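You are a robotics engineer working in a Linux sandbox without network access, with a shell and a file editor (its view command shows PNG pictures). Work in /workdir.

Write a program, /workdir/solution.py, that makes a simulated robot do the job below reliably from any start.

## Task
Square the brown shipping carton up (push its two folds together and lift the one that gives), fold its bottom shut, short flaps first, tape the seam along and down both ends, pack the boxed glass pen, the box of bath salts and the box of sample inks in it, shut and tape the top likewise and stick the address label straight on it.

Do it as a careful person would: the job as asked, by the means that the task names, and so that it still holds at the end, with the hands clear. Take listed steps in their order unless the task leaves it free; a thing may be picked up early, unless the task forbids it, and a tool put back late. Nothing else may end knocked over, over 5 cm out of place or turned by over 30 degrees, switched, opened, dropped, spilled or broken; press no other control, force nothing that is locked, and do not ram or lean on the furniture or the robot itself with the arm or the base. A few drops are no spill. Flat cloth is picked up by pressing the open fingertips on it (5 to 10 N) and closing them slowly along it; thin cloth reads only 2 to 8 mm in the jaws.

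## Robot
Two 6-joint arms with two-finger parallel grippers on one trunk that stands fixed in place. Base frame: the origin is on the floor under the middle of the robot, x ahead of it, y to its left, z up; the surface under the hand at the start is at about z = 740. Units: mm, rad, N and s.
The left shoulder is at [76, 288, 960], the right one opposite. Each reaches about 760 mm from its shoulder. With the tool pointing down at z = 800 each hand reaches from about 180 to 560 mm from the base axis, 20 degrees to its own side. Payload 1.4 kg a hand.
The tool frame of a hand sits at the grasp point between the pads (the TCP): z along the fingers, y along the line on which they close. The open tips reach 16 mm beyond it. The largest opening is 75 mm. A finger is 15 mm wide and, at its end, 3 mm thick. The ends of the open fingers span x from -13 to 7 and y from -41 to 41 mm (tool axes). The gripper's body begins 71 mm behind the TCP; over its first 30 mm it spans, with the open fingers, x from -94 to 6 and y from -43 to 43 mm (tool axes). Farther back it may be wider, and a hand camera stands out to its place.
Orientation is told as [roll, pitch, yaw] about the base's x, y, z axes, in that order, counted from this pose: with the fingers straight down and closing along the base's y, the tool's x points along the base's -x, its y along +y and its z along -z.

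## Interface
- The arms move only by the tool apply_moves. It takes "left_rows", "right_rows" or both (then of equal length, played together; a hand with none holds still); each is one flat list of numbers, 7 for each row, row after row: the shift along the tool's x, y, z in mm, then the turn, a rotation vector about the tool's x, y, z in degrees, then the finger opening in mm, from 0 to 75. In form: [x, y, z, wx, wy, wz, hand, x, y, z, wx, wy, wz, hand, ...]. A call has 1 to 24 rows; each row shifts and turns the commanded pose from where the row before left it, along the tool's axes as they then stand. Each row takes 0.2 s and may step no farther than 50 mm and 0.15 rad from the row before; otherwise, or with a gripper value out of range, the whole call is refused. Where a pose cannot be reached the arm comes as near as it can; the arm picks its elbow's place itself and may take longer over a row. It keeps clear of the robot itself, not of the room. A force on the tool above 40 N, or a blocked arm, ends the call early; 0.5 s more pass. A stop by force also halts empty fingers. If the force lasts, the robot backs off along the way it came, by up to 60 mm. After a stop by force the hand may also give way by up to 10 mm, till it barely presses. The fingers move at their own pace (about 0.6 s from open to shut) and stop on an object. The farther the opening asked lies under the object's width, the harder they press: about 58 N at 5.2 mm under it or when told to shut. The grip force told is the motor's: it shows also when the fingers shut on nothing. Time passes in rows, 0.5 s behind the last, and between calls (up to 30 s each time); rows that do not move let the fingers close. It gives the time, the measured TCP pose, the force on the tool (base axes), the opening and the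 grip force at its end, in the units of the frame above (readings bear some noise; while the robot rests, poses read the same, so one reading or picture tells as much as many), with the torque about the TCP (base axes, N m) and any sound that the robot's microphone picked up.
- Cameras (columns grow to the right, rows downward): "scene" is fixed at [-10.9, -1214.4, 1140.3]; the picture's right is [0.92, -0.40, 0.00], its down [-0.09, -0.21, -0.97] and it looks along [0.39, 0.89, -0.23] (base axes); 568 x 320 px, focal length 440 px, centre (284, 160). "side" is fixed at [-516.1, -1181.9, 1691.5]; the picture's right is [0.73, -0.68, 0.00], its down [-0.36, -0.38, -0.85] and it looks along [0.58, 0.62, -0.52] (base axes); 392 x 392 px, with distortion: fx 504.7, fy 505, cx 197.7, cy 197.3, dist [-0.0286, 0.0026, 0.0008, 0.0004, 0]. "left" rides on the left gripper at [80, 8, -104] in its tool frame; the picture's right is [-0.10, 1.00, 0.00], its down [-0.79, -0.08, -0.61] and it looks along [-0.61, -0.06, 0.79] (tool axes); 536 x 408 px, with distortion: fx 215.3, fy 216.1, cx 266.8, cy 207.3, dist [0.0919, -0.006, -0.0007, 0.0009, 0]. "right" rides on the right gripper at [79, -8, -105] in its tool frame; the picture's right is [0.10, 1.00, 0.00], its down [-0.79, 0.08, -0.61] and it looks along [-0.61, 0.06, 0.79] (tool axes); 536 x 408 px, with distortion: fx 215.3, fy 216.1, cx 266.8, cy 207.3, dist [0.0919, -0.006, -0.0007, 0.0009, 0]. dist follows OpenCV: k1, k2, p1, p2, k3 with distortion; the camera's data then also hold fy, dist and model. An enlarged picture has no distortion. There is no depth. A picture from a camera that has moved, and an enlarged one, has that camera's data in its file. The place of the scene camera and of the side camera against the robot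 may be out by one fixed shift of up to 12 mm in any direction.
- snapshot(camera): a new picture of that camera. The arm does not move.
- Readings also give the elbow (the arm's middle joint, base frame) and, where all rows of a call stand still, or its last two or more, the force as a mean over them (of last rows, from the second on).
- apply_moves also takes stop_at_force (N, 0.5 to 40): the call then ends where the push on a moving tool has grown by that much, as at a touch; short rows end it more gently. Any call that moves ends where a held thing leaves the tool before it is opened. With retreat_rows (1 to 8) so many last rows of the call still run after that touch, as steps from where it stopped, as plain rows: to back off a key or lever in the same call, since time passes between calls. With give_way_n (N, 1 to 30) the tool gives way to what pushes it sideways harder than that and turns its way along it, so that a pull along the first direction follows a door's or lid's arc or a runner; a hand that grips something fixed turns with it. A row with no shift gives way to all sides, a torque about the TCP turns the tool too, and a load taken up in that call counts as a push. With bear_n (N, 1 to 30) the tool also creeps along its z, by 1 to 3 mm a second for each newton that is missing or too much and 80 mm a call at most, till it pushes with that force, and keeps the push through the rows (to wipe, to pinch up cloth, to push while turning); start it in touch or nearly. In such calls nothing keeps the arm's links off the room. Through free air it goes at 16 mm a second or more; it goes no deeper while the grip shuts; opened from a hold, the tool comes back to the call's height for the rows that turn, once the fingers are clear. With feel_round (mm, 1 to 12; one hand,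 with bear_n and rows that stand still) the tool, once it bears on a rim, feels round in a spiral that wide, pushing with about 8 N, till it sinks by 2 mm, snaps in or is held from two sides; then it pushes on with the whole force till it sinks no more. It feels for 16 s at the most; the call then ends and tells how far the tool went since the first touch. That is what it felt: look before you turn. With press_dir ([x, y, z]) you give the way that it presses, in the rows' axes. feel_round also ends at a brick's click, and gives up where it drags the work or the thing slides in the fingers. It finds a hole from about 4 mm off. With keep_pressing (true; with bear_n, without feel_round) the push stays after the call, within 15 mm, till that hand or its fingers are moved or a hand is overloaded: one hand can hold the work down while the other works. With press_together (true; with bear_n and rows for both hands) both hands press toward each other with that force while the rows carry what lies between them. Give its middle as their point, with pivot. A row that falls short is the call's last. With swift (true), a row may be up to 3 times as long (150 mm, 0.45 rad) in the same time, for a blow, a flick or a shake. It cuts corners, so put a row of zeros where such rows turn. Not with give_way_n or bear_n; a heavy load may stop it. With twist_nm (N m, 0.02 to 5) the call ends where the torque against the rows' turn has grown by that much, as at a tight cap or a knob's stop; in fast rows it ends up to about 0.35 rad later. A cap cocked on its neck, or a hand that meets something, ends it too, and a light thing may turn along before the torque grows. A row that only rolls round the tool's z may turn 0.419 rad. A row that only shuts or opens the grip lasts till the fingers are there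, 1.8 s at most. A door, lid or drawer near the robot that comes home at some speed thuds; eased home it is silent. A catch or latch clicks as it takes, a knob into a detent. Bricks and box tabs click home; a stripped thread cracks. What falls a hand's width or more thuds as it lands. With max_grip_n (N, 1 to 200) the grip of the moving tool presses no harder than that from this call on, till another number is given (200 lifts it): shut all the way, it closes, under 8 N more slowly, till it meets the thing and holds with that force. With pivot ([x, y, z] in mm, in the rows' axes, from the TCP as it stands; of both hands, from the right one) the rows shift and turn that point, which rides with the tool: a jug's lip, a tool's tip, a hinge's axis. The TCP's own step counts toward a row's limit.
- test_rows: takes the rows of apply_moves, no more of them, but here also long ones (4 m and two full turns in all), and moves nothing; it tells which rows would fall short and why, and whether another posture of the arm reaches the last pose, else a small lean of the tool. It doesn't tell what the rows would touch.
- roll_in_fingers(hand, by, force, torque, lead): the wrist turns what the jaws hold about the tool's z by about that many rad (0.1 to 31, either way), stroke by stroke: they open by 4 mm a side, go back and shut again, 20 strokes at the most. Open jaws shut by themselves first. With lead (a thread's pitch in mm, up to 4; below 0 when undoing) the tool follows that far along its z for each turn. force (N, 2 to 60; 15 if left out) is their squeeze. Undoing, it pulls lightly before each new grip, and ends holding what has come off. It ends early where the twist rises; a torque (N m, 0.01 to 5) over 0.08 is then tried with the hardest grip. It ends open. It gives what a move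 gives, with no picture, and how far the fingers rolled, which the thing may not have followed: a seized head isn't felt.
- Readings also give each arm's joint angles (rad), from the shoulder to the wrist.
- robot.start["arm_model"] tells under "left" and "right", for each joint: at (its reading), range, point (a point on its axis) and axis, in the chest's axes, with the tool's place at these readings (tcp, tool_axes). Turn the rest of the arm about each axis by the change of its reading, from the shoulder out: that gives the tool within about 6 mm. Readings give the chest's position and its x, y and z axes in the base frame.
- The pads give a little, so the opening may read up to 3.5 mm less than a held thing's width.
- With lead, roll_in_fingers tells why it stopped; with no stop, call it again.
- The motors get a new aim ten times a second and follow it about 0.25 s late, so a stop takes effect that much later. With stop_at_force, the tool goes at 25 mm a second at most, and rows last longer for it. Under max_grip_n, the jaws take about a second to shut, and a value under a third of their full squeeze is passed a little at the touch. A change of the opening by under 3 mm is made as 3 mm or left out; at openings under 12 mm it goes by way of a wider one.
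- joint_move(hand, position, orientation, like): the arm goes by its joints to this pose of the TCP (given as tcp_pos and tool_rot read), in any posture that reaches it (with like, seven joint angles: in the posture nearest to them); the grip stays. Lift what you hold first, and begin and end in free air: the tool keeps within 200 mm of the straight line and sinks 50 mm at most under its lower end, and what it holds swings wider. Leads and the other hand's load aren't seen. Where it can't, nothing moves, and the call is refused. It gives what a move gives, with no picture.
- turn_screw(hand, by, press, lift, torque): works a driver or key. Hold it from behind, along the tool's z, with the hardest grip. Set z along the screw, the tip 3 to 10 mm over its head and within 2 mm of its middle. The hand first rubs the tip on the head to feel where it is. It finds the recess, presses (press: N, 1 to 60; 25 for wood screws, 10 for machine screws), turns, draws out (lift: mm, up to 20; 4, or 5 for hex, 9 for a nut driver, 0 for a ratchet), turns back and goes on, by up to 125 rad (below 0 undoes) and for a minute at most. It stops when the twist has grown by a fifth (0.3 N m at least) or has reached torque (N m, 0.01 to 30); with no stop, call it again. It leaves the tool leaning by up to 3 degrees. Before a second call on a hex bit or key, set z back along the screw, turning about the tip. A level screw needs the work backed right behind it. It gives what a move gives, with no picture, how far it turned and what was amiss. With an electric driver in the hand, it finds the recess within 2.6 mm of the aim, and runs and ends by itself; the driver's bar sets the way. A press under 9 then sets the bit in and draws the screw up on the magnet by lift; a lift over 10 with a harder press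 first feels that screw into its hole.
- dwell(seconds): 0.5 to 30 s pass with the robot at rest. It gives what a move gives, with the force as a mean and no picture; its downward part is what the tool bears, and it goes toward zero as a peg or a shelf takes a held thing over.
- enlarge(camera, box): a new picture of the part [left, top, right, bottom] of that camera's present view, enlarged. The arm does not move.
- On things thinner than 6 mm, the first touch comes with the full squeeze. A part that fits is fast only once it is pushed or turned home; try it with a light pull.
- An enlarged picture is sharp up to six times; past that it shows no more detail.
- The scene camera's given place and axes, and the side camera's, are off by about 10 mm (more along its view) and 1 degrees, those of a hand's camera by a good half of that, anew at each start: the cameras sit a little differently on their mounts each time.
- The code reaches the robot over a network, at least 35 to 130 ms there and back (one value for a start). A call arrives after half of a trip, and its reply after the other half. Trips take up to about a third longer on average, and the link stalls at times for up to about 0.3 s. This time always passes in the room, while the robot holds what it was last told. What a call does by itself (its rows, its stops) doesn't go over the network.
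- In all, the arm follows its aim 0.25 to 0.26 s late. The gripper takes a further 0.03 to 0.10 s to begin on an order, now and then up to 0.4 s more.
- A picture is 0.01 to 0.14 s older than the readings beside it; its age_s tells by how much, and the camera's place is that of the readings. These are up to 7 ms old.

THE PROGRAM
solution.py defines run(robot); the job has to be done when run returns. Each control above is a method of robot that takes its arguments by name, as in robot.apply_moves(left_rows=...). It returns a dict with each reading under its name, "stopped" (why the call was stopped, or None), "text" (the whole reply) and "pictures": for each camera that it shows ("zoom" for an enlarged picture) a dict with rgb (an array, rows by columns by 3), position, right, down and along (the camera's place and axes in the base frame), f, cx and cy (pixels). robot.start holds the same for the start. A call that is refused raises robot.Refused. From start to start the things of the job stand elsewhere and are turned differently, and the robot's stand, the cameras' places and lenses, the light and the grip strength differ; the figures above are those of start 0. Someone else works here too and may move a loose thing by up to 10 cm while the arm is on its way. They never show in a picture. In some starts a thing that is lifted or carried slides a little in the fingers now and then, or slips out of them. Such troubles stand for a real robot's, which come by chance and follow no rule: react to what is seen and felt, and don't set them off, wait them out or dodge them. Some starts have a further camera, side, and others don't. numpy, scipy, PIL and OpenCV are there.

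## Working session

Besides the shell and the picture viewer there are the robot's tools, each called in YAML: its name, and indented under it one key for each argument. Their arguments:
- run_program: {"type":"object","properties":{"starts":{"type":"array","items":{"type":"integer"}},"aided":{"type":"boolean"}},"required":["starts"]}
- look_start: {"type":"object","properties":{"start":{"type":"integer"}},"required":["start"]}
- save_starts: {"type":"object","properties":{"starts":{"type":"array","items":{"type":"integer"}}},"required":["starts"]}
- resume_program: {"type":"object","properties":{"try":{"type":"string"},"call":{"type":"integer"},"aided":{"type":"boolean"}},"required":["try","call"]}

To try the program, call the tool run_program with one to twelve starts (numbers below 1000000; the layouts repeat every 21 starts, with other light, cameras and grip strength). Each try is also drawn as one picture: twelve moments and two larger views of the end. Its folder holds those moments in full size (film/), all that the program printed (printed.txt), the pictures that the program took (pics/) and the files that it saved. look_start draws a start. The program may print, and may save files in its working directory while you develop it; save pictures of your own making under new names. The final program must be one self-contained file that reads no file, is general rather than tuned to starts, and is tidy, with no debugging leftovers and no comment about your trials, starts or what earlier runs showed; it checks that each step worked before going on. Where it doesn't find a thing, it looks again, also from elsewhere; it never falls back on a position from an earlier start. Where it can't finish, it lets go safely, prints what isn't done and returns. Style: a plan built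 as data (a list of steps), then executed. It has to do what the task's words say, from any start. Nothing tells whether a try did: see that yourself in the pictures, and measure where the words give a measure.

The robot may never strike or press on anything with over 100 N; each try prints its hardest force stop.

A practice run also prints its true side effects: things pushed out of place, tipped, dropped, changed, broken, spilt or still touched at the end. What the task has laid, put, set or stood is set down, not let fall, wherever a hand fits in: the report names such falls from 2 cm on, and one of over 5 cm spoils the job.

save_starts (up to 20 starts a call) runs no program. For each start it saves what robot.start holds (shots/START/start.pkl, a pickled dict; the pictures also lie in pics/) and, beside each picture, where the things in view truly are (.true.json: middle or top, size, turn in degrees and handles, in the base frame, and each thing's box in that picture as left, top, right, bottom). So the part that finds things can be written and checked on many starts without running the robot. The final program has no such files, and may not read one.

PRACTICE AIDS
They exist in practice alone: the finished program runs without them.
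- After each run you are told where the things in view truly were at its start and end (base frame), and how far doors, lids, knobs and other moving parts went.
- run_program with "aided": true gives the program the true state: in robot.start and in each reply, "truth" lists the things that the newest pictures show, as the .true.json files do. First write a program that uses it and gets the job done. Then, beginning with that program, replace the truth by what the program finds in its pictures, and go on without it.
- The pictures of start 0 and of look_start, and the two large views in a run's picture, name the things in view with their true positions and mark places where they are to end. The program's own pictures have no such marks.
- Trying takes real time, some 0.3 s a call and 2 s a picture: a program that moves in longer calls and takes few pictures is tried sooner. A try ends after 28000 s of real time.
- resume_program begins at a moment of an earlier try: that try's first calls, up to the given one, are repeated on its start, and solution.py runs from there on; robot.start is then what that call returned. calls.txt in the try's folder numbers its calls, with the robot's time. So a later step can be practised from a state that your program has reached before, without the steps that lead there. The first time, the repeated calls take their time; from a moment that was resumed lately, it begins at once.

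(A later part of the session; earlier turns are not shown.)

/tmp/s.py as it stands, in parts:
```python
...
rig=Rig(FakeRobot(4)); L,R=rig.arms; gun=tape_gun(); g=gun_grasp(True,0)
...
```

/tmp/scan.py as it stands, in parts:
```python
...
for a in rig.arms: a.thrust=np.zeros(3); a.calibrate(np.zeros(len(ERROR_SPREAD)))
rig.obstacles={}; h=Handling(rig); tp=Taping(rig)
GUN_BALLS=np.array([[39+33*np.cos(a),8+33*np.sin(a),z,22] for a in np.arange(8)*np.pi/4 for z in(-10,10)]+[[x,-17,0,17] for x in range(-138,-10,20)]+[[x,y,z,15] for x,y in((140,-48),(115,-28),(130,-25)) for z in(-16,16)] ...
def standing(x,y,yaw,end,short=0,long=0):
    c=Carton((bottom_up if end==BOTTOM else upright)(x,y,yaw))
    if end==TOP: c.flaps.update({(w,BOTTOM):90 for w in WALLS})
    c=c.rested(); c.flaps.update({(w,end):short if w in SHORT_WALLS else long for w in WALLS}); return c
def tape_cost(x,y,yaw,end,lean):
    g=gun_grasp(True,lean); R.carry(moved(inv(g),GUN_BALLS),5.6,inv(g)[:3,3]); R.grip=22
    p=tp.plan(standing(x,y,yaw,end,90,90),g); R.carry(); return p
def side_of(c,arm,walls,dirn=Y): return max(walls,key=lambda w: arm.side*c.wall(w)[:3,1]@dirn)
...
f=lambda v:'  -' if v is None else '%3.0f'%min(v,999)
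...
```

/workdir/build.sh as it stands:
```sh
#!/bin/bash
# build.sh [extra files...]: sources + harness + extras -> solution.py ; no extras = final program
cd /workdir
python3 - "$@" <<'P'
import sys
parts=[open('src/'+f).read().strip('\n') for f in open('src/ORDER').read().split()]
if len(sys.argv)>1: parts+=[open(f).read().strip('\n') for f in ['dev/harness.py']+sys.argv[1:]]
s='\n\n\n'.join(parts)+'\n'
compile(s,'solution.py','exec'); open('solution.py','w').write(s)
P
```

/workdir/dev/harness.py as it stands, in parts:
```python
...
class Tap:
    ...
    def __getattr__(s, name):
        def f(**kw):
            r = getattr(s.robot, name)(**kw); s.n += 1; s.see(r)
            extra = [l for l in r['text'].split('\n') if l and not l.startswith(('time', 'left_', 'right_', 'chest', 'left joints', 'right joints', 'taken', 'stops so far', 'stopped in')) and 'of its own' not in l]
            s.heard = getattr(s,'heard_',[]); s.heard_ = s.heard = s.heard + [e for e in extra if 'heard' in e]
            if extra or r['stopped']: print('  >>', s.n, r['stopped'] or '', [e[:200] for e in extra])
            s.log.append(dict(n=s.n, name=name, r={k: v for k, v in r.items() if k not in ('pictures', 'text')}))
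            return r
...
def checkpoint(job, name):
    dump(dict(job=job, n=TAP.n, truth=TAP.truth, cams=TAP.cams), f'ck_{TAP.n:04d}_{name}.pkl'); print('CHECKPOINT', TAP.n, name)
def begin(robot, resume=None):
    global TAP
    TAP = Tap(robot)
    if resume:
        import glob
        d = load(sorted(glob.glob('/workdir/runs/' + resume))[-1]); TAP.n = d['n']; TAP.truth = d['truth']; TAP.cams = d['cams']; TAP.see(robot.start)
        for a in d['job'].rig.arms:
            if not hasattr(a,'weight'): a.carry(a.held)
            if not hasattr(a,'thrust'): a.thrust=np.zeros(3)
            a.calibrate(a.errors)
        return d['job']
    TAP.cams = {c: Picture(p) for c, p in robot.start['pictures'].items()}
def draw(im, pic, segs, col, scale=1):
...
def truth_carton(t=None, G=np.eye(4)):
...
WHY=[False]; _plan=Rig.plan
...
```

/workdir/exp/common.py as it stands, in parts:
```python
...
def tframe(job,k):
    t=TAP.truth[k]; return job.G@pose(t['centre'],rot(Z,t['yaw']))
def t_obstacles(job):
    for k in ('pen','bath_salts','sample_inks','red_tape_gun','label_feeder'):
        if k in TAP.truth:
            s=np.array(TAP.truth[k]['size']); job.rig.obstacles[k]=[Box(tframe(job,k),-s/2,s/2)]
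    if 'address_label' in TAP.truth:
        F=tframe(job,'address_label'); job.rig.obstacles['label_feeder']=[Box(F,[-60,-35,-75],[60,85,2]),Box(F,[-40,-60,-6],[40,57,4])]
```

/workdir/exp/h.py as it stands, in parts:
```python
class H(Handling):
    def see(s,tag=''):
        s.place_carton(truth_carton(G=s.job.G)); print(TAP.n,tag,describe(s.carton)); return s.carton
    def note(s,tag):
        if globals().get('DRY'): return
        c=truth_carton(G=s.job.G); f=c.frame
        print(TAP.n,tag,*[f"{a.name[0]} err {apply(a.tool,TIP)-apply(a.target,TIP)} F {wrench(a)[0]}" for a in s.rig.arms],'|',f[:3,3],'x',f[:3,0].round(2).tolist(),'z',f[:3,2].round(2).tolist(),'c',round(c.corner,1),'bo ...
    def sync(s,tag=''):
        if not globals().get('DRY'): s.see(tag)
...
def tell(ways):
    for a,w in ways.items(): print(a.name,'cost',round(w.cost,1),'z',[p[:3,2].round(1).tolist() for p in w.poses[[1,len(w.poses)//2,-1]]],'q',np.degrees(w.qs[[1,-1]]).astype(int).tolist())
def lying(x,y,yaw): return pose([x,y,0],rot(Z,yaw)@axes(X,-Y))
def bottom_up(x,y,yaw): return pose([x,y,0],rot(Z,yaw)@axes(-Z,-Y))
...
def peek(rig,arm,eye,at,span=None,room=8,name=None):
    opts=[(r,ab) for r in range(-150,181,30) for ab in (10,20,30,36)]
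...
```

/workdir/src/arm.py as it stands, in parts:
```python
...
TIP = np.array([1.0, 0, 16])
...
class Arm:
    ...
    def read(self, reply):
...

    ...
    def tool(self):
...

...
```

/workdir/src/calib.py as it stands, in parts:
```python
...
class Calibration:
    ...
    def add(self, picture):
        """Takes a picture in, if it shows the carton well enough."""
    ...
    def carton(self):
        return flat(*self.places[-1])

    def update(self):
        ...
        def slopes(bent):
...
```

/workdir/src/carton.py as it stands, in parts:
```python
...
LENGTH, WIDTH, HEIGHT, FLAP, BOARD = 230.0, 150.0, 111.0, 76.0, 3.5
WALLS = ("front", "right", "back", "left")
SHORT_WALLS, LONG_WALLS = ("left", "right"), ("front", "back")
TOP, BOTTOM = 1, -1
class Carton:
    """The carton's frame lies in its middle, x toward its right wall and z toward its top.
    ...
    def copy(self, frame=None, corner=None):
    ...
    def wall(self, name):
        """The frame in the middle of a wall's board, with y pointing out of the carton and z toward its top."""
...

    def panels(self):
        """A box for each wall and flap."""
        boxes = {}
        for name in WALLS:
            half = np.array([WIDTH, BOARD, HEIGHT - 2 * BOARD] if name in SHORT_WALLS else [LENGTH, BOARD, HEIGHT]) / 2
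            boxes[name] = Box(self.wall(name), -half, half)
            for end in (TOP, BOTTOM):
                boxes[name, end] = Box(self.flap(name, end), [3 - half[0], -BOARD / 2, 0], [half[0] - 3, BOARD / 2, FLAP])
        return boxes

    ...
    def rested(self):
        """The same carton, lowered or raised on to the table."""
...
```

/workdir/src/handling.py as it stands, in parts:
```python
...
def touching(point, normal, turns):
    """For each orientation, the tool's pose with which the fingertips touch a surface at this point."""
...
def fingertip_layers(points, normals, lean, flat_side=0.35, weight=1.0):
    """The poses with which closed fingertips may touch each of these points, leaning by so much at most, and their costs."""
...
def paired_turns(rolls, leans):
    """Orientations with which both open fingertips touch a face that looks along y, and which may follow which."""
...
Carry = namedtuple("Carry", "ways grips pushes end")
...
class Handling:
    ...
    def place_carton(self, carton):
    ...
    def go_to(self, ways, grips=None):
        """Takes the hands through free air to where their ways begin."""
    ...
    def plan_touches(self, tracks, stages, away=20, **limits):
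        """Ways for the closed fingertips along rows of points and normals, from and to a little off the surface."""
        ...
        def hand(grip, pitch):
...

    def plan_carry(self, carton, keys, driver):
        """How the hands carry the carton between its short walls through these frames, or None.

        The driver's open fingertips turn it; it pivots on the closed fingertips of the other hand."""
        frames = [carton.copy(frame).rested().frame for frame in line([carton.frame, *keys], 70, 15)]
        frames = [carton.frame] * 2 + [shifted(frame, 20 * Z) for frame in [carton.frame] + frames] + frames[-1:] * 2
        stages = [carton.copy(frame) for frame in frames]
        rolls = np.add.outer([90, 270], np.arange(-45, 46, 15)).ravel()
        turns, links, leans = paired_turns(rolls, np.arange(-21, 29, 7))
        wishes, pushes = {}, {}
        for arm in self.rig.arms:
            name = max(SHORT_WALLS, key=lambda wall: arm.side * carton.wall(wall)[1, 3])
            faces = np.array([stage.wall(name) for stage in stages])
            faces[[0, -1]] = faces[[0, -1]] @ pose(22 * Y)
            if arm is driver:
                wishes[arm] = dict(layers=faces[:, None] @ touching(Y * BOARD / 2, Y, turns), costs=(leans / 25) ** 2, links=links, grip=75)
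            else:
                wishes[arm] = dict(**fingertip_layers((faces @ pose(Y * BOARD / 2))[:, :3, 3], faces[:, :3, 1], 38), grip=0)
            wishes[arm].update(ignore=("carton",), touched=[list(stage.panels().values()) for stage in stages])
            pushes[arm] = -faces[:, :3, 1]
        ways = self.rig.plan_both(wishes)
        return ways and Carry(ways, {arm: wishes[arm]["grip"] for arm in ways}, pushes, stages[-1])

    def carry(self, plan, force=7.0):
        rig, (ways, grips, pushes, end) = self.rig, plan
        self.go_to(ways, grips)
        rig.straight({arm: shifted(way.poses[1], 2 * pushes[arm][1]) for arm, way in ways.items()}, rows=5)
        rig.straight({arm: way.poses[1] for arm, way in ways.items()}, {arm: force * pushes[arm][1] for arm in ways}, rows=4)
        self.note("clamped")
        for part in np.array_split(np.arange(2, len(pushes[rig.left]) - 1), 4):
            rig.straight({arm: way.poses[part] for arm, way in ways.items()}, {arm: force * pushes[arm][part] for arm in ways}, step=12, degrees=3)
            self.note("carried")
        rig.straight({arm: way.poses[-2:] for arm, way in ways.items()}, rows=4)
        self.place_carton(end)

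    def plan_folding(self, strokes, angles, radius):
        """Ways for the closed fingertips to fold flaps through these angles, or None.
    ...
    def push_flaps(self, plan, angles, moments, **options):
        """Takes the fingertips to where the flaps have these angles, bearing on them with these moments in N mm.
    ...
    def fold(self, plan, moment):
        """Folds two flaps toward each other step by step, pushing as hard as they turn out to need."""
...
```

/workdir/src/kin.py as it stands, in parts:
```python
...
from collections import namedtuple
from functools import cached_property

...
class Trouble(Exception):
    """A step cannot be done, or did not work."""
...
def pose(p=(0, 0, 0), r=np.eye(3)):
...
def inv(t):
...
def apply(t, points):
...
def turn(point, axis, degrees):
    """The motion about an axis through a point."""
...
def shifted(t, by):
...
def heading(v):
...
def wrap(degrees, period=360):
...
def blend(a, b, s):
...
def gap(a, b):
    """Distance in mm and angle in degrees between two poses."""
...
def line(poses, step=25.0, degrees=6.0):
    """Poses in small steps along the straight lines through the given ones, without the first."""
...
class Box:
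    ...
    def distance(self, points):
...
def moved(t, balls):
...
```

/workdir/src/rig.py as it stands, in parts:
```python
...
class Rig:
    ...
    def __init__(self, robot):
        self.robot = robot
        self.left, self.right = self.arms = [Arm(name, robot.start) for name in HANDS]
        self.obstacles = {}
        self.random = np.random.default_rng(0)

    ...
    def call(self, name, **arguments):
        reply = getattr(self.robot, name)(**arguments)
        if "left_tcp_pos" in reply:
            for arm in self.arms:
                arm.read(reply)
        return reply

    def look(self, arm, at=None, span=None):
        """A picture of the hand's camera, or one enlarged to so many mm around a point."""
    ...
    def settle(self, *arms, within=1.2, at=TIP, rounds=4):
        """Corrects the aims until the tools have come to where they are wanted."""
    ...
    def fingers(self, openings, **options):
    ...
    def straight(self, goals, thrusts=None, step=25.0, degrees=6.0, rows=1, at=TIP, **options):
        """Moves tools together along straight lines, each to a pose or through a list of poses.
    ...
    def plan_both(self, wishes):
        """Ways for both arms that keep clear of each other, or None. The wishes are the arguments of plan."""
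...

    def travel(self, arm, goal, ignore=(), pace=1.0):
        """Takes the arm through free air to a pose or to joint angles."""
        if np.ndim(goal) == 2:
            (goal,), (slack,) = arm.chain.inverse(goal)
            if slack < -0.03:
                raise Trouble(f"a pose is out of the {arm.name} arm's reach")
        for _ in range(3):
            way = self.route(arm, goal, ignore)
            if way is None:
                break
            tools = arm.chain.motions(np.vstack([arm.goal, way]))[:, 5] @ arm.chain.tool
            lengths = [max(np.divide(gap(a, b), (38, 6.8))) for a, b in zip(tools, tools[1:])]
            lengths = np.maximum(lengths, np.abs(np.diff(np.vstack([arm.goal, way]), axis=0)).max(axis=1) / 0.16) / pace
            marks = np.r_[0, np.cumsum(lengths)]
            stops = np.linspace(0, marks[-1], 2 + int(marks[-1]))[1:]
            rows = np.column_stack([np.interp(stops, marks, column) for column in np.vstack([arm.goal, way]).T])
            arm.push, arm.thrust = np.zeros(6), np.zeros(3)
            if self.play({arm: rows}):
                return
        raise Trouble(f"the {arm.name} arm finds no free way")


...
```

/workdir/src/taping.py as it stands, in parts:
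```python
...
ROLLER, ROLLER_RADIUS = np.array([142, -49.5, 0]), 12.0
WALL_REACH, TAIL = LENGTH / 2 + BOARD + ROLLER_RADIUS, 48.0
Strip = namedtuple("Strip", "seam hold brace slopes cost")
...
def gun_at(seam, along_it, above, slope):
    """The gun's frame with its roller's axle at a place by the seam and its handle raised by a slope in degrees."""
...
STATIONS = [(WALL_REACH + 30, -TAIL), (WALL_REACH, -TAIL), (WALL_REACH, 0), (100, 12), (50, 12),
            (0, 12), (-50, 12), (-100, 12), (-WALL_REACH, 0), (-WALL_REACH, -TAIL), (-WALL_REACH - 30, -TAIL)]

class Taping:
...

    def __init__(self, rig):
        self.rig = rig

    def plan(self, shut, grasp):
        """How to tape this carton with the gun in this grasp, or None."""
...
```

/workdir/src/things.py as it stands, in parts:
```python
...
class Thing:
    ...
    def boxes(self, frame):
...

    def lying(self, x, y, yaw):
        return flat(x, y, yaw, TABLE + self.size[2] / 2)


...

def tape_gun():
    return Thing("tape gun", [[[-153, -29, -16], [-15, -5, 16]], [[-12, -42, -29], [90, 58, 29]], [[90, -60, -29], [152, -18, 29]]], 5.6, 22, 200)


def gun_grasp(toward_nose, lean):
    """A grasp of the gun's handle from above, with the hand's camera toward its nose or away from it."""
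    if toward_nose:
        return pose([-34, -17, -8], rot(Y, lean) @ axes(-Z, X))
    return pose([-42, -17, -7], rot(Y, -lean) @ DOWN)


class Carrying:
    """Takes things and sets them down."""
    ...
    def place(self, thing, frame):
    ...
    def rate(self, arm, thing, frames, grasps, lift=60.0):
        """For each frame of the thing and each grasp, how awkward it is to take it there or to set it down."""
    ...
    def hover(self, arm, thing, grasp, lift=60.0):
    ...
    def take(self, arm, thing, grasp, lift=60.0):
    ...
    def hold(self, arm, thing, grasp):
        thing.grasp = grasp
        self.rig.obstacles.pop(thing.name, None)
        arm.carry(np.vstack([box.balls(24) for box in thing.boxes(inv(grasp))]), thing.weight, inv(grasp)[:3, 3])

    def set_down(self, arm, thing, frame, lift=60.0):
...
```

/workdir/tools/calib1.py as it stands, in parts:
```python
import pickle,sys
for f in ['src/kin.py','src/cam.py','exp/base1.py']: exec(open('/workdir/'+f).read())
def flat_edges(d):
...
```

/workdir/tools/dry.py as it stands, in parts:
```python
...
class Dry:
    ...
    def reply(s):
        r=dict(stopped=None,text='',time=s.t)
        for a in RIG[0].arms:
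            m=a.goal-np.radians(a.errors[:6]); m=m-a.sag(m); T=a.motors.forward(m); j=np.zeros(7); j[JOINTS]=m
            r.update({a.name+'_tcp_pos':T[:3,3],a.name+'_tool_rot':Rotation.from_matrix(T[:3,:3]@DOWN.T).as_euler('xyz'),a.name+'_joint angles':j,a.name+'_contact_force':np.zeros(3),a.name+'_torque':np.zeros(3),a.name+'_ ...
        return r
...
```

```bash
cd /workdir && python3 - <<'P'
s=open('src/taping.py').read()
s=s.replace("ROLLER_RADIUS, 48.0","ROLLER_RADIUS, 44.0")
s=s.replace(", (-WALL_REACH, -TAIL), (-WALL_REACH - 30, -TAIL)]",", (-WALL_REACH, -TAIL)]")
open('src/taping.py','w').write(s)
P
cat > /tmp/s3.py <<'P'
__name__='x'
exec(open('/tmp/scan.py').read())
end=int(sys.argv[1]); t0=time.time()
for yaw in (5,15,25,35,45):
    print('end',end,'yaw',yaw,'x=340,380,420,460,500,540: lean -25 -12 0')
    for y in (-130,-190,-250,-310):
        print(y,'|'.join(''.join([f((p:=tape_cost(x,y,yaw,end,l)) and p.cost) for l in (-25,-12,0)]) for x in (340,380,420,460,500,540)),flush=True)
print(time.time()-t0)
P
(python3 /tmp/s3.py -1 > /tmp/o1 2>&1 &  python3 /tmp/s3.py 1 > /tmp/o2 2>&1; wait); cat /tmp/o1 /tmp/o2
```

```text
end -1 yaw 5 x=340,380,420,460,500,540: lean -25 -12 0
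-130   -  -  -|  -  -  -|  - 34  -|  - 25 20|  - 27  -|  -  -  -
-190   -  -  -|  -  -  -|  -  -  -|  -  -  -|  -  -  -|  -  -  -
-250   -  -  -|  -  -  -|  -  -  -|  -  -  -|  -  -  -|  -  -  -
-310   -  -  -|  -  -  -|  -  -  -|  -  -  -|  -  -  -|  -  -  -
end -1 yaw 15 x=340,380,420,460,500,540: lean -25 -12 0
-130   -  -  -|  -  -  -|  -  -  -|  -  -  -| 32  -  -|  -  -  -
-190   -  - 39|  -  -  -|  -  -  -|  -  -  -|  -  -  -|  -  -  -
-250   - 51 43|  -  - 64|  -  -  -|  -  -  -|  -  -  -|  -  -  -
-310   -  -  -|  -  -  -|  -  -  -|  -  -  -|  -  -  -|  -  -  -
end -1 yaw 25 x=340,380,420,460,500,540: lean -25 -12 0
-130   - 24 23|  -  - 32|  -  -  -|  -  -  -|  -  -  -|  -  -  -
-190  26 24 26|  - 27 26|  -  - 32|  -  -  -|  -  -  -|  -  -  -
-250  26 28 30| 48 31 33|  -  - 53|  -  -  -|  -  -  -|  -  -  -
-310  56 54 62|  -  -  -|  -  -  -|  -  -  -|  -  -  -|  -  -  -
end -1 yaw 35 x=340,380,420,460,500,540: lean -25 -12 0
-130  25  - 27| 19 19 19| 25 21 21| 47  - 31|  -  - 36|  -  -  -
-190  29  - 31| 21 21 22| 20 19 20| 28 28 27| 55  -  -|  -  -  -
-250  34 36 34| 24 26 28| 37  - 40|  -  -  -|  -  -  -|  -  -  -
-310   - 49  -|  -  -  -|  -  -  -|  -  -  -|  -  -  -|  -  -  -
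end -1 yaw 45 x=340,380,420,460,500,540: lean -25 -12 0
-130   -  -  -| 20 19 19| 18 17 17| 19 18 17| 23 21 20|  - 31  -
-190   -  - 30| 23 23 25| 21 21 22| 26 25 25| 36 32 31|  - 51  -
-250   - 33  -| 27 29  -| 33 32  -| 42 39 43|  -  -  -|  -  -  -
-310   -  -  -| 53  -  -|  -  -  -|  -  -  -|  -  -  -|  -  -  -
58.83376932144165
end 1 yaw 5 x=340,380,420,460,500,540: lean -25 -12 0
-130   -  -  -|  -  -  -|  - 29  -|  - 22 17|  -  - 16|  -  - 21
-190   -  -  -|  -  -  -|  -  -  -|  -  -  -|  -  -  -|  -  -  -
-250   -  -  -|  -  -  -|  -  -  -|  -  -  -|  -  -  -|  -  -  -
-310   -  -  -|  -  -  -|  -  -  -|  -  -  -|  -  -  -|  -  -  -
end 1 yaw 15 x=340,380,420,460,500,540: lean -25 -12 0
-130   -  -  -|  -  -  -|  -  -  -|  -  -  -| 30 21 16|  - 21 23
-190   -  - 51|  -  -  -|  -  -  -|  -  -  -|  -  -  -|  -  -  -
-250   -  -  -|  -  -  -|  -  -  -|  -  -  -|  -  -  -|  -  -  -
-310   -  -  -|  -  -  -|  -  -  -|  -  -  -|  -  -  -|  -  -  -
end 1 yaw 25 x=340,380,420,460,500,540: lean -25 -12 0
-130   -  -  -|  -  - 21|  -  - 25|  -  -  -|  -  -  -|  - 29 27
-190   -  -  -|  -  - 28|  -  -  -|  -  -  -|  -  -  -|  -  -  -
-250   -  -  -|  -  - 40|  -  -  -|  -  -  -|  -  -  -|  -  -  -
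-310   -  -  -|  -  -  -|  -  -  -|  -  -  -|  -  -  -|  -  -  -
end 1 yaw 35 x=340,380,420,460,500,540: lean -25 -12 0
-130   -  -  -|  -  - 26| 20 18 19| 26 20 19|  -  -  -|  -  -  -
-190   -  -  -|  -  - 37| 21 20 26| 25 20 24| 32 30  -|  -  -  -
-250   -  -  -|  -  -  -| 25 26  -| 40 41  -|  -  -  -|  -  -  -
-310   -  -  -|  -  -  -|  -  -  -|  -  -  -|  -  -  -|  -  -  -
end 1 yaw 45 x=340,380,420,460,500,540: lean -25 -12 0
-130   -  -  -|  -  -  -|  - 19 23| 17 17 20| 19 18 20| 27 23 43
-190   -  -  -|  -  -  -|  - 24  -| 20 20  -| 25 24  -|  -  -  -
-250   -  -  -|  -  -  -|  -  -  -| 40  -  -|  -  -  -|  -  -  -
-310   -  -  -|  -  -  -|  -  -  -|  -  -  -|  -  -  -|  -  -  -
35.208587408065796
```

```bash
cd /workdir && python3 - <<'P'
s=open('src/handling.py').read()
old=s[s.index('    def plan_carry(self'):s.index('    def carry(self, plan')]
new='''    def plan_clamp(self, stages, driver, rolls, leans, lean, raised=0.0):
        """How the hands take the carton between its short walls through these stages, or None.

        The driver's open fingertips turn it; it pivots on the closed fingertips of the other hand."""
        stages = stages[:1] + stages + stages[-1:]
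        turns, links, leans = paired_turns(rolls, leans)
        wishes, pushes = {}, {}
        for arm in self.rig.arms:
            name = max(SHORT_WALLS, key=lambda wall: arm.side * stages[0].wall(wall)[1, 3])
            faces = np.array([shifted(stage.wall(name), raised * Z) for stage in stages])
            faces[[0, -1]] = faces[[0, -1]] @ pose(22 * Y)
            if arm is driver:
                wishes[arm] = dict(layers=faces[:, None] @ touching(Y * BOARD / 2, Y, turns), costs=(leans / 25) ** 2 / 2, links=links, grip=75)
            else:
                wishes[arm] = dict(**fingertip_layers((faces @ pose(Y * BOARD / 2))[:, :3, 3], faces[:, :3, 1], lean), grip=0)
            wishes[arm].update(ignore=("carton",), touched=[list(stage.panels().values()) for stage in stages])
            pushes[arm] = -faces[:, :3, 1]
        ways = self.rig.plan_both(wishes)
        return ways and Carry(ways, {arm: wishes[arm]["grip"] for arm in ways}, pushes, stages[-1])

    def plan_tumble(self, carton, goal):
        """How the carton is lifted a little, turned about its long axis and set down, or None."""
        frames = [carton.copy(frame).rested().frame for frame in line([carton.frame, goal], 70, 15)]
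        frames = [carton.frame] + [shifted(frame, 20 * Z) for frame in [carton.frame] + frames] + frames[-1:]
        rolls = np.add.outer([90, 270], np.arange(-45, 46, 15)).ravel()
        return self.plan_clamp([carton.copy(frame) for frame in frames], self.rig.left, rolls, np.arange(-21, 29, 7), 38)

    def plan_swivel(self, carton, goal):
        """How the standing carton is shifted and turned on the table, or None."""
        frames = [carton.frame] + line([carton.frame, shifted(goal, Z * (carton.frame[2, 3] - goal[2, 3]))], 40, 12)
        return self.plan_clamp([carton.copy(frame) for frame in frames], self.rig.left, [0, 180], np.arange(-48, 49, 8), 65, 20)

'''
s=s.replace(old,new)
s=s.replace("""        for part in np.array_split(np.arange(2, len(pushes[rig.left]) - 1), 4):
            rig.straight({arm: way.poses[part] for arm, way in ways.items()}, {arm: force * pushes[arm][part] for arm in ways}, step=12, degrees=3)
            self.note("carried")
""","""        rig.straight({arm: way.poses[2:-1] for arm, way in ways.items()}, {arm: force * pushes[arm][2:-1] for arm in ways}, step=12, degrees=3)
        self.note("carried")
""")
open('src/handling.py','w').write(s)
P
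cat > /tmp/s4.py <<'P'
__name__='x'
exec(open('/tmp/scan.py').read())
R.carry(); end=int(sys.argv[1]); t0=time.time()
cost=lambda p:p and sum(w.cost for w in p.ways.values())
def short_cost(x,y,yaw,end,last):
    h.place_carton(standing(x,y,yaw,end)); c=h.carton
    p=h.plan_folding({a:((side_of(c,a,SHORT_WALLS),end),0) for a in rig.arms},np.array([0,20,40,60,80,100,120,last]),lambda a:np.interp(a,[0,90,130],[62,56,52])); rig.obstacles={}; return cost(p)
print('end',end,'x=380,420,460,500: swivel 5->40, short(140) at yaw -5, 10, 38')
for y in (-130,-190,-250):
    print(y,'|'.join(f(cost(h.plan_swivel(standing(x,y,5,end,90),standing(x,y,40,end).frame)))+' '+''.join(f(short_cost(x,y,yaw,end,140)) for yaw in (-5,10,38)) for x in (380,420,460,500)),flush=True)
print(time.time()-t0)
P
(python3 /tmp/s4.py -1 > /tmp/o1 2>&1 &  python3 /tmp/s4.py 1 > /tmp/o2 2>&1; wait); cat /tmp/o1 /tmp/o2
```

```text
end -1 x=380,420,460,500: swivel 5->40, short(140) at yaw -5, 10, 38
-130   -  57 62 71|  -  55 59 73| 23  59 60 80| 19   - 74 90
-190   -  55 61 77| 28  60 62 79| 20   -  - 90| 17   -  -103
-250  45   -  - 87|  -   -  - 92|  -   -  -  -|  -   -  -  -
20.705310583114624
end 1 x=380,420,460,500: swivel 5->40, short(140) at yaw -5, 10, 38
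-130   -  53 59 64|  -  55 61 67|  -  55 60 72| 28  59 62 74
-190   -  56 64 70|  -  54 60 71| 35  61 60 73| 26   -  - 82
-250   -  59 62 74| 46   -  - 82| 42   -  - 87|  -   -  -  -
25.860400438308716
```

```bash
cd /workdir && cat > /tmp/s2.py <<'P'
__name__='x'
exec(open('/tmp/scan.py').read())
WHY[0]=True; R.carry()
for end in (-1,1):
  for x,y in ((380,-130),(420,-130),(420,-190),(460,-250)):
    print(end,x,y); h.plan_swivel(standing(x,y,5,end,90),standing(x,y,40,end).frame)
P
python3 /tmp/s2.py 2>&1 | cut -c1-200
```

```text
-1 380 -130
  no plan left 6 layers: 3:reach(-0) 4:-56body 5:reach(-3)
-1 420 -130
  no plan left 6 layers: 5:reach(-2)
-1 420 -190
-1 460 -250
  no plan right 6 layers: 4:4['touched'] 5:reach(-3)
  no plan right 6 layers: 4:4['touched'] 5:reach(-3)
1 380 -130
  no plan left 6 layers: 0:reach(-3) 1:reach(-2) 2:reach(-3) 3:reach(-4) 4:reach(-9) 5:reach(-13)
1 420 -130
  no plan left 6 layers: 0:reach(-0) 2:reach(-0) 3:reach(-2) 4:reach(-7) 5:reach(-11)
1 420 -190
  no plan left 6 layers: 4:-65body 5:-77body
1 460 -250
```

```bash
cd /workdir && python3 - <<'P'
s=open('src/handling.py').read()
old=s[s.index('    def plan_clamp(self'):s.index('    def carry(self, plan')]
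new='''    def plan_tumble(self, carton, goal):
        """How the hands lift the carton between its short walls, turn it about its long axis and set it down, or None.

        The left hand's open fingertips turn it; it pivots on the closed fingertips of the right."""
        rig = self.rig
        frames = [carton.copy(frame).rested().frame for frame in line([carton.frame, goal], 70, 15)]
        frames = [carton.frame] * 2 + [shifted(frame, 20 * Z) for frame in [carton.frame] + frames] + frames[-1:] * 2
        stages = [carton.copy(frame) for frame in frames]
        faces = {arm: np.array([stage.wall(carton.short_wall(arm.side)) for stage in stages]) @ pose(Y * BOARD / 2) for arm in rig.arms}
        for face in faces.values():
            face[[0, -1]] = face[[0, -1]] @ pose(22 * Y)
        turns, links, leans = paired_turns(np.add.outer([90, 270], np.arange(-45, 46, 15)).ravel(), np.arange(-21, 29, 7))
        scene = dict(ignore=("carton",), touched=[list(stage.panels().values()) for stage in stages])
        ways = rig.plan_both({
            rig.left: dict(layers=faces[rig.left][:, None] @ touching(0 * Y, Y, turns), costs=(leans / 25) ** 2, links=links, grip=75, **scene),
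            rig.right: dict(**fingertip_layers(faces[rig.right][:, :3, 3], faces[rig.right][:, :3, 1], 38), grip=0, **scene)})
        return ways and Carry(ways, {rig.left: 75, rig.right: 0}, {arm: -face[:, :3, 1] for arm, face in faces.items()}, stages[-1])

    def plan_swivel(self, carton, goal):
        """How two fingertips at opposite corners of its short walls turn the standing carton on the table, or None."""
        goal = shifted(goal, Z * (carton.frame[2, 3] - goal[2, 3]))
        sense = np.sign(np.cross(carton.frame[:3, 0], goal[:3, 0])[2])
        stages = [carton.copy(frame) for frame in [carton.frame] + line([carton.frame, goal], 40, 12)]
        faces = {arm: [stage.wall(carton.short_wall(arm.side)) @ pose(Y * BOARD / 2) for stage in stages] for arm in self.rig.arms}
        tracks = {arm: [(face[:3, 3] + 55 * sense * np.cross(Z, face[:3, 1]) + 15 * Z, face[:3, 1]) for face in row] for arm, row in faces.items()}
        ways = self.plan_touches(tracks, stages, lean=70, flat_side=1, weight=2)
        return ways and Carry(ways, dict.fromkeys(ways, 0), None, stages[-1])

    def swivel(self, plan):
        rig, ways = self.rig, plan.ways
        self.go_to(ways)
        rig.straight({arm: way.poses[1:-1] for arm, way in ways.items()}, step=6, degrees=3)
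        rig.settle(*ways)
        self.note("swivelled")
        rig.straight({arm: way.poses[-1] for arm, way in ways.items()}, step=10)
        self.place_carton(plan.end)

'''
s=s.replace(old,new)
open('src/handling.py','w').write(s)
s=open('src/carton.py').read()
s=s.replace('''    def panels(self):''','''    def short_wall(self, side):
        """The short wall on the robot's left (1) or right (-1)."""
        return max(SHORT_WALLS, key=lambda name: side * self.wall(name)[1, 3])

    def long_wall(self, side):
        """The long wall that is farther from the robot (1) or nearer (-1)."""
        return max(LONG_WALLS, key=lambda name: side * self.wall(name)[0, 3])

    def panels(self):''')
open('src/carton.py','w').write(s)
P
sed -i 's/short(140) at yaw -5, 10, 38/back/; s/+.. ..+...join(f(short_cost(x,y,yaw,end,140)) for yaw in (-5,10,38))/XX/' /tmp/s4.py
cat > /tmp/s4.py <<'P'
__name__='x'
exec(open('/tmp/scan.py').read())
R.carry(); end=int(sys.argv[1]); t0=time.time()
cost=lambda p:p and sum(w.cost for w in p.ways.values())
print('end',end,'x=380,420,460,500: swivel 0->42, back')
for y in (-130,-190,-250):
    print(y,'|'.join(f(cost(h.plan_swivel(standing(x,y,0,end,90),standing(x,y,42,end).frame)))+f(cost(h.plan_swivel(standing(x,y,42,end,90,90),standing(x,y,0,end).frame))) for x in (380,420,460,500)),flush=True)
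print('tumble lying->up at yaw -15,-5,5,15' if end<0 else 'up->lying, lying->upright at yaw -15,-5,5,15')
for y in (-130,-190,-250):
    if end<0: print(y,'|'.join(''.join(f(cost(h.plan_tumble(Carton(lying(x,y,yaw)).rested(),bottom_up(x,y,yaw)))) for yaw in (-15,-5,5,15)) for x in (380,420,460,500)),flush=True)
    else:
        def two(x,y,yaw):
            c=standing(x,y,yaw,BOTTOM,90,90); out=[]
            for s in (1,-1):
                a=h.plan_tumble(c,turn(c.frame[:3,3],c.frame[:3,0],90*s)@c.frame)
                b=a and h.plan_tumble(a.end,turn(a.end.frame[:3,3],c.frame[:3,0],90*s)@a.end.frame)
                out.append(f(b and cost(a)+cost(b)))
            return ''.join(out)
        print(y,'|'.join(','.join(two(x,y,yaw) for yaw in (-15,-5,5,15)) for x in (380,420,460,500)),flush=True)
print(time.time()-t0)
P
(python3 /tmp/s4.py -1 > /tmp/o1 2>&1 &  python3 /tmp/s4.py 1 > /tmp/o2 2>&1; wait); cat /tmp/o1 /tmp/o2
```

```text
end -1 x=380,420,460,500: swivel 0->42, back
-130  14 11| 13 11| 16 13| 16 16
-190  18 17| 18 17| 18 17| 18 17
-250  20 21| 20 22| 23 26|  -  -
tumble lying->up at yaw -15,-5,5,15
-130  25 23 17  -| 24 24 13 21| 24 26 13 16| 29 26 16 22
-190  23 16 18  -| 22 12 15 22| 21 13 14 23| 23 16 16 24
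-250  14  -  -  -| 15  -  -  -| 15 56 70  -| 18 79 84  -
21.647749662399292
end 1 x=380,420,460,500: swivel 0->42, back
-130  15 13| 14 11| 14 12| 19 13
-190  18 13| 19 14| 19 16| 27 18
-250  22 18| 21 19| 24 20|  - 24
up->lying, lying->upright at yaw -15,-5,5,15
-130  61 59, 43 39, 34 36,  -  -|  -  -, 45 44, 27 31, 34 36|  -  -, 48 46, 28 32, 31 33|  -  -, 61 56, 35 38, 37 40
-190  47 45, 31 35, 32 33,  -  -| 61 53, 30 33, 29 31, 39 40|  - 59, 33 34, 30 33, 41 42|  -  -, 40 38, 35 39, 43 45
-250  34 36,  -  -,  -  -,  -  -| 37 34,  -  -,  -  -,  -  -| 40 37, 89 91,106108,  -  -| 66  -,  -  -,  -  -,  -  -
34.126325845718384
```

```bash
cd /workdir && python3 - <<'P'
s=open('src/rig.py').read()
s=s.replace("        self.obstacles = {}\n","        self.obstacles, self.heard = {}, \"\"\n")
s=s.replace("""        reply = getattr(self.robot, name)(**arguments)
""","""        reply = getattr(self.robot, name)(**arguments)
        self.heard += " ".join(re.findall(r"heard:.*", reply["text"]))
""")
s=s.replace('''    def travel(self, arm''','''    def park(self, arm):
        self.travel(arm, PARKED * [arm.side, 1, 1, 1, 1, 1])

    def travel(self, arm''') if False else s
open('src/rig.py','w').write(s)
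s=open('src/taping.py').read()
s=s.replace('''    def __init__(self, rig):
        self.rig = rig
''','''    def __init__(self, rig, hands):
        self.rig, self.hands = rig, hands
''')
s+='''
    def roll(self, seam, grasp, keys, **options):
        """Takes the roller through places, each with the gun's slope and its push along the seam and upward.

        Gives where the roller has got to, by the seam."""
        arm, at = self.rig.right, apply(inv(grasp), ROLLER)
        self.rig.straight({arm: [gun_at(seam, *key[:3]) @ grasp for key in keys]},
                          {arm: [seam[:3, :3] @ [key[3], 0, key[4]] for key in keys]}, at=at, **{"step": 8, **options})
        self.note(seam, grasp, keys[-1])
        return apply(inv(seam) @ arm.tool, at)

    def stick(self, roll, along_it, above, slope):
        """Presses the roller on a wall until tape is heard to come off the roll. Gives the push that it took."""
        for push in -np.sign(along_it) * np.array([5, 6.5, 8]):
            self.rig.heard = ""
            roll([(along_it, above, slope, push, 0), (along_it, above - 8 * np.sign(push), slope, push, 0)], rows=4)
            if "rip" in self.rig.heard:
                return push
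        raise Trouble("the tape does not stick")

    def tape(self, strip, shut, grasp):
        rig, (seam, hold, brace, slopes, _) = self.rig, strip
        left, right, lengthwise = rig.left, rig.right, seam[:3, 0]
        roll = partial(self.roll, seam, grasp)
        self.hands.go_to({left: hold}, {left: 75})
        rig.straight({left: [hold.poses[1], blend(hold.poses[1], hold.poses[2], 0.5), hold.poses[2]]}, {left: np.outer([-2, -8, -14], Z)}, rows=4)
        self.hands.place_carton(shut)
        rig.fingers({left: 44})

        rig.travel(right, gun_at(seam, *STATIONS[0], 90) @ grasp)
        roll([(WALL_REACH + 8, -TAIL - 8, 90, 0, 0)])
        rig.settle(right, at=apply(inv(grasp), ROLLER))
        rig.straight({left: hold.poses[2]}, {left: -15 * Z + 2.5 * lengthwise}, rows=2)
        roll([(WALL_REACH, -TAIL - 8, 90, 0, 0)], rows=3)
        push = self.stick(roll, WALL_REACH, -TAIL - 8, 90)
        roll([(WALL_REACH, -10, 90, push, 0)], step=5)
        for above in (-4, 0, 4, 8, 12):
            if roll([(WALL_REACH, above, 90, push, 0)], rows=2)[0] < WALL_REACH - 11:
                break
        on_top = [(*station, slope, 0, -6) for station, slope in zip(STATIONS[3:8], slopes[3:8])]
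        roll(on_top[:2], rows=4)
        rig.straight({left: hold.poses[[2, 0]]}, rows=3)
        self.park(left)
        roll(on_top[2:])

        slope = slopes[-1]
        self.hands.go_to({left: brace})
        rig.straight({left: brace.poses[[1, 1]]}, {left: [0 * Z, -15 * Z - 2 * lengthwise]}, rows=4)
        self.check("braced")
        for along_it in (-110, -116, -121, -126, -131, -136):
            if roll([(along_it, 12, slope, 0, -4.5)], rows=2)[2] < 2:
                break
        push = self.stick(roll, -WALL_REACH, -8, slope)
        roll([(-WALL_REACH, -TAIL - 6, slope, push, 0)], step=5)
        roll([(-WALL_REACH - 4, -TAIL - 6, slope, 0, 0)], rows=3)
        rig.straight({left: brace.poses[[1, 0]]}, rows=3)
        self.park(left)
        rig.heard = ""
        for off, slope in ((4, 40), (5, 50), (8, 58), (11, 66), (14, 72), (50, 72), (100, 72)):
            roll([(-WALL_REACH - off, -TAIL - 6, slope, 0, 0)], degrees=4)
            if "snap" in rig.heard:
                break
        roll([(-WALL_REACH - off - 25, 40, slope, 0, 0)], step=20)
'''
open('src/taping.py','w').write(s)
s=open('src/kin.py').read()
s=s.replace("from functools import cached_property","from functools import cached_property, partial")
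open('src/kin.py','w').write(s)
s=open('src/things.py').read()
s=s.replace('''    def lying(self''','''    def balls(self):
        return np.vstack([box.balls(24) for box in self.boxes(np.eye(4))])

    def lying(self''')
old=s[s.index('def tape_gun():'):s.index('def gun_grasp')]
new='''class Gun(Thing):
    """The tape gun as it lies on its side: x points to its nose, y to its roll."""

    def __init__(self):
        parts = [[[-153, -29, -16], [-15, -5, 16]], [[-12, -42, -29], [90, 58, 29]], [[90, -60, -29], [152, -18, 29]]]
        super().__init__("tape gun", parts, 5.6, 22, 200)

    def balls(self):
        roll = [[39 + 33 * np.cos(a), 8 + 33 * np.sin(a), z, 22] for a in np.arange(8) * np.pi / 4 for z in (-10, 10)]
        nose = [[x, y, z, 15] for x, y in ((140, -48), (115, -28), (130, -25)) for z in (-16, 16)]
        return np.array(roll + nose + [[x, -17, 0, 17] for x in range(-138, -10, 20)], float)


'''
s=s.replace(old,new)
s=s.replace("arm.carry(np.vstack([box.balls(24) for box in thing.boxes(inv(grasp))]), thing.weight, inv(grasp)[:3, 3])","arm.carry(moved(inv(grasp), thing.balls()), thing.weight, inv(grasp)[:3, 3])")
open('src/things.py','w').write(s)
s=open('dev/harness.py').read()
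s=s.replace("        return d['job']\n","        d['job'].rig.heard=''\n        return d['job']\n")
open('dev/harness.py','w').write(s)
P
sed -i 's/tp=Taping(rig)/tp=Taping(rig,h)/' /tmp/scan.py
cat > exp/tape.py <<'P'
class T(Taping):
    def park(s,a): park(s.rig,a)
    def check(s,n): checkpoint(s.hands.job,n)
    def note(s,top,grasp,key):
        if globals().get('DRY'): return
        rig=s.rig; g=inv(top)@rig.right.tool@inv(grasp); c=truth_carton(G=s.hands.job.G); f=inv(top)@c.frame
        print(TAP.n,np.array(key,float).tolist(),'roller',apply(g,ROLLER),'a',round(np.degrees(np.arctan2(-g[2,0],g[0,0])),1),'| c',f[:3,3]+[0,0,57.25],round(wrap(heading(f[:3,0]),180),1),'L',apply(inv(top),apply(rig.left.tool,TIP)))
def back_off(h,p,M):
    last=p.angles[-1]; A=np.linspace(last,0.6*last-4,5)[1:]
    h.push_flaps(p,A,M*np.array([.7,.4,.1,0]),rows=2)
    h.rig.straight({a:shifted(a.target,22*Z) for a in p.ways}); h.sync('free')
def tgun(job): return tframe(job,'red_tape_gun')
def regrasp(job,lean):
    rig=job.rig; L,R=rig.arms; dry=globals().get('DRY'); rig.obstacles.pop('red_tape_gun',None)
    k=Carrying(rig); gun=job.gun=Gun(); k.place(gun,tgun(job)); job.gun_home=gun.frame
    A=[gun_grasp(False,l) for l in (0,10,20,30,40)]; B=gun_grasp(True,lean)
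    spots=[gun.lying(x,y,yaw) for x in range(420,601,40) for y in range(-700,-399,40) for yaw in range(-180,180,15)]
    ca=k.rate(R,gun,gun.frame,A)[0]; cs=k.rate(R,gun,spots,A); cb=k.rate(R,gun,spots,[B])
    tot=(ca+cs).min(1)+cb[:,0]+np.array([sum(np.divide(gap(s,gun.frame),(100,90))) for s in spots])
    free=np.array([min(b.distance(apply(s,gun.balls()[:,:3])).min() for n,bs in rig.obstacles.items() if n!=gun.name for b in bs) if np.isfinite(t) else 0 for s,t in zip(spots,tot)])
    tot[free<70]=np.inf; i=np.argmin(tot); a=A[np.argmin(ca+cs[i])]; print('spot',spots[i][:2,3],heading(spots[i][:,0]),tot[i])
    k.hover(R,gun,a)
    if not dry:
        rig.call('dwell',seconds=6); rig.look(R); k.place(gun,tgun(job)); k.hover(R,gun,a)
    print(k.take(R,gun,a),R.width)
    if dry: k.hold(R,gun,a)
    k.set_down(R,gun,spots[i]); k.hover(R,gun,B)
    if not dry:
        rig.look(R); k.place(gun,tgun(job)); k.hover(R,gun,B)
    print(k.take(R,gun,B),R.width)
    if dry: k.hold(R,gun,B)
P
cat > exp/e28.py <<'P'
def run(robot):
    WHY[0]=True
    job=begin(robot,'031*/ck_0197*'); rig=job.rig; L,R=rig.arms; h=hand(job); t_obstacles(job); dry=globals().get('DRY')
    c=h.see(); p=h.plan_swivel(c,bottom_up(425,-170,38)); tell(p.ways); h.swivel(p); h.sync('swivelled'); c=h.carton
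    for w in SHORT_WALLS: h.carton.flaps[w,BOTTOM]=90
    p=h.plan_folding({a:((c.long_wall(a.side),BOTTOM),-20*a.side) for a in rig.arms},np.array([0,15,30,45,60,75,90]),lambda a:np.interp(a,[0,90],[60,54])); tell(p.ways)
    h.sync()
    M=h.fold(p,lambda a:np.interp(a,[0,14,25,55,70,90],[0,350,430,430,340,260])); rig.call('dwell',seconds=10); back_off(h,p,M)
    if dry: h.carton.flaps.update({(w,BOTTOM):52 for w in LONG_WALLS}); h.place_carton(h.carton)
    park(rig,L); regrasp(job,-12); checkpoint(job,'gun')
    shut=h.carton.copy(); shut.flaps.update({(w,BOTTOM):90 for w in WALLS}); t=T(rig,h); WHY[0]=False
    s=t.plan(shut,job.gun.grasp); print(s.cost,s.slopes); tell({L:s.hold}); tell({L:s.brace}); print(apply(inv(s.seam)@s.brace.poses[1],TIP))
    t.tape(s,shut,job.gun.grasp); top=s.seam
    rig.travel(R,job.gun.frame@pose(100*Z)@job.gun.grasp); h.sync('taped'); checkpoint(job,'taped')
    peek(rig,L,apply(top,[-260,20,80]),apply(top,[-118,0,-20]),220,name='end'); scene('tape',at=apply(top,[0,0,0]),span=250)
P
./build.sh exp/common.py exp/h.py exp/tape.py exp/e28.py && python3 tools/dry.py 4 2>&1 | cut -c1-220 | tail -22
```

```text
197  at [ 418.7 -174.3  871.4] x [0.09, -1.0, 0.0] z [-0.0, -0.0, -1.0] corner 92.2 bot(f,r,b,l) [-1.5 87.9 -1.4 88.4] top [-0.   0.   0.9  0.8]
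left cost 2.4 z [[0.4, -0.9, -0.3], [0.4, -0.9, -0.3], [0.4, -0.9, -0.3]] q [[48, 17, 145, -54, 73, -49], [61, 17, 146, -56, 85, -45]]
right cost 12.3 z [[0.3, 0.9, -0.3], [0.3, 0.9, -0.3], [0.3, 0.9, -0.3]] q [[-24, 52, 89, 56, 18, 70], [-15, 58, 76, 37, 17, 75]]
left cost 21.7 z [[-0.2, -0.8, -0.5], [-0.2, -0.8, -0.5], [0.1, -0.5, -0.8]] q [[31, 48, 48, 60, 33, -106], [48, 40, 61, 49, 72, -95]]
right cost 9.5 z [[0.7, 0.5, -0.5], [0.5, 0.5, -0.7], [0.3, 0.5, -0.8]] q [[-2, -31, 144, 12, 60, 26], [3, 6, 111, 40, 63, 42]]
spot [ 460. -540.] 45.0 1.0202099914405243
False 56.0
False 56.0
CHECKPOINT 249 gun
18.928258267943328 [90 90 90 80 70 60 50 40 40 40]
left cost 0.7 z [[0.5, -0.6, -0.7], [0.5, -0.6, -0.7], [0.5, -0.6, -0.7]] q [[52, 24, 87, 20, 89, 0], [52, 25, 92, 14, 89, 0]]
left cost 2.8 z [[-0.0, -0.7, -0.7], [-0.0, -0.7, -0.7], [-0.0, -0.7, -0.7]] q [[35, 45, 57, 47, 50, -24], [35, 45, 57, 47, 50, -24]]
[-50.   62.    3.8]
Traceback (most recent call last):
  File "/workdir/tools/dry.py", line 22, in <module>
    Rig.call=call; DRY=True; t0=time.time(); d=Dry(int(sys.argv[1])); run(d); print('dry ok: robot s',round(d.t),'cpu s',round(time.time()-t0))
                                                                      ~~~^^^
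  File "solution.py", line 1828, in run
  File "solution.py", line 1560, in tape
  File "solution.py", line 1544, in stick
Trouble: the tape does not stick
```

```bash
cd /workdir && sed -i "s/r=dict(stopped=None,text='',time=s.t)/r=dict(stopped=None,text='heard: rip, snap',time=s.t)/" tools/dry.py && sed -i "s/if extra or r\['stopped'\]: print/if (extra and not globals().get('DRY')) or r['stopped']: print/" dev/harness.py && ./build.sh exp/common.py exp/h.py exp/tape.py exp/e28.py && python3 tools/dry.py 4 2>&1 | cut -c1-220 | tail -4
```

```text
[-50.   62.    3.8]
CHECKPOINT 272 braced
CHECKPOINT 287 taped
dry ok: robot s 165 cpu s 5
```

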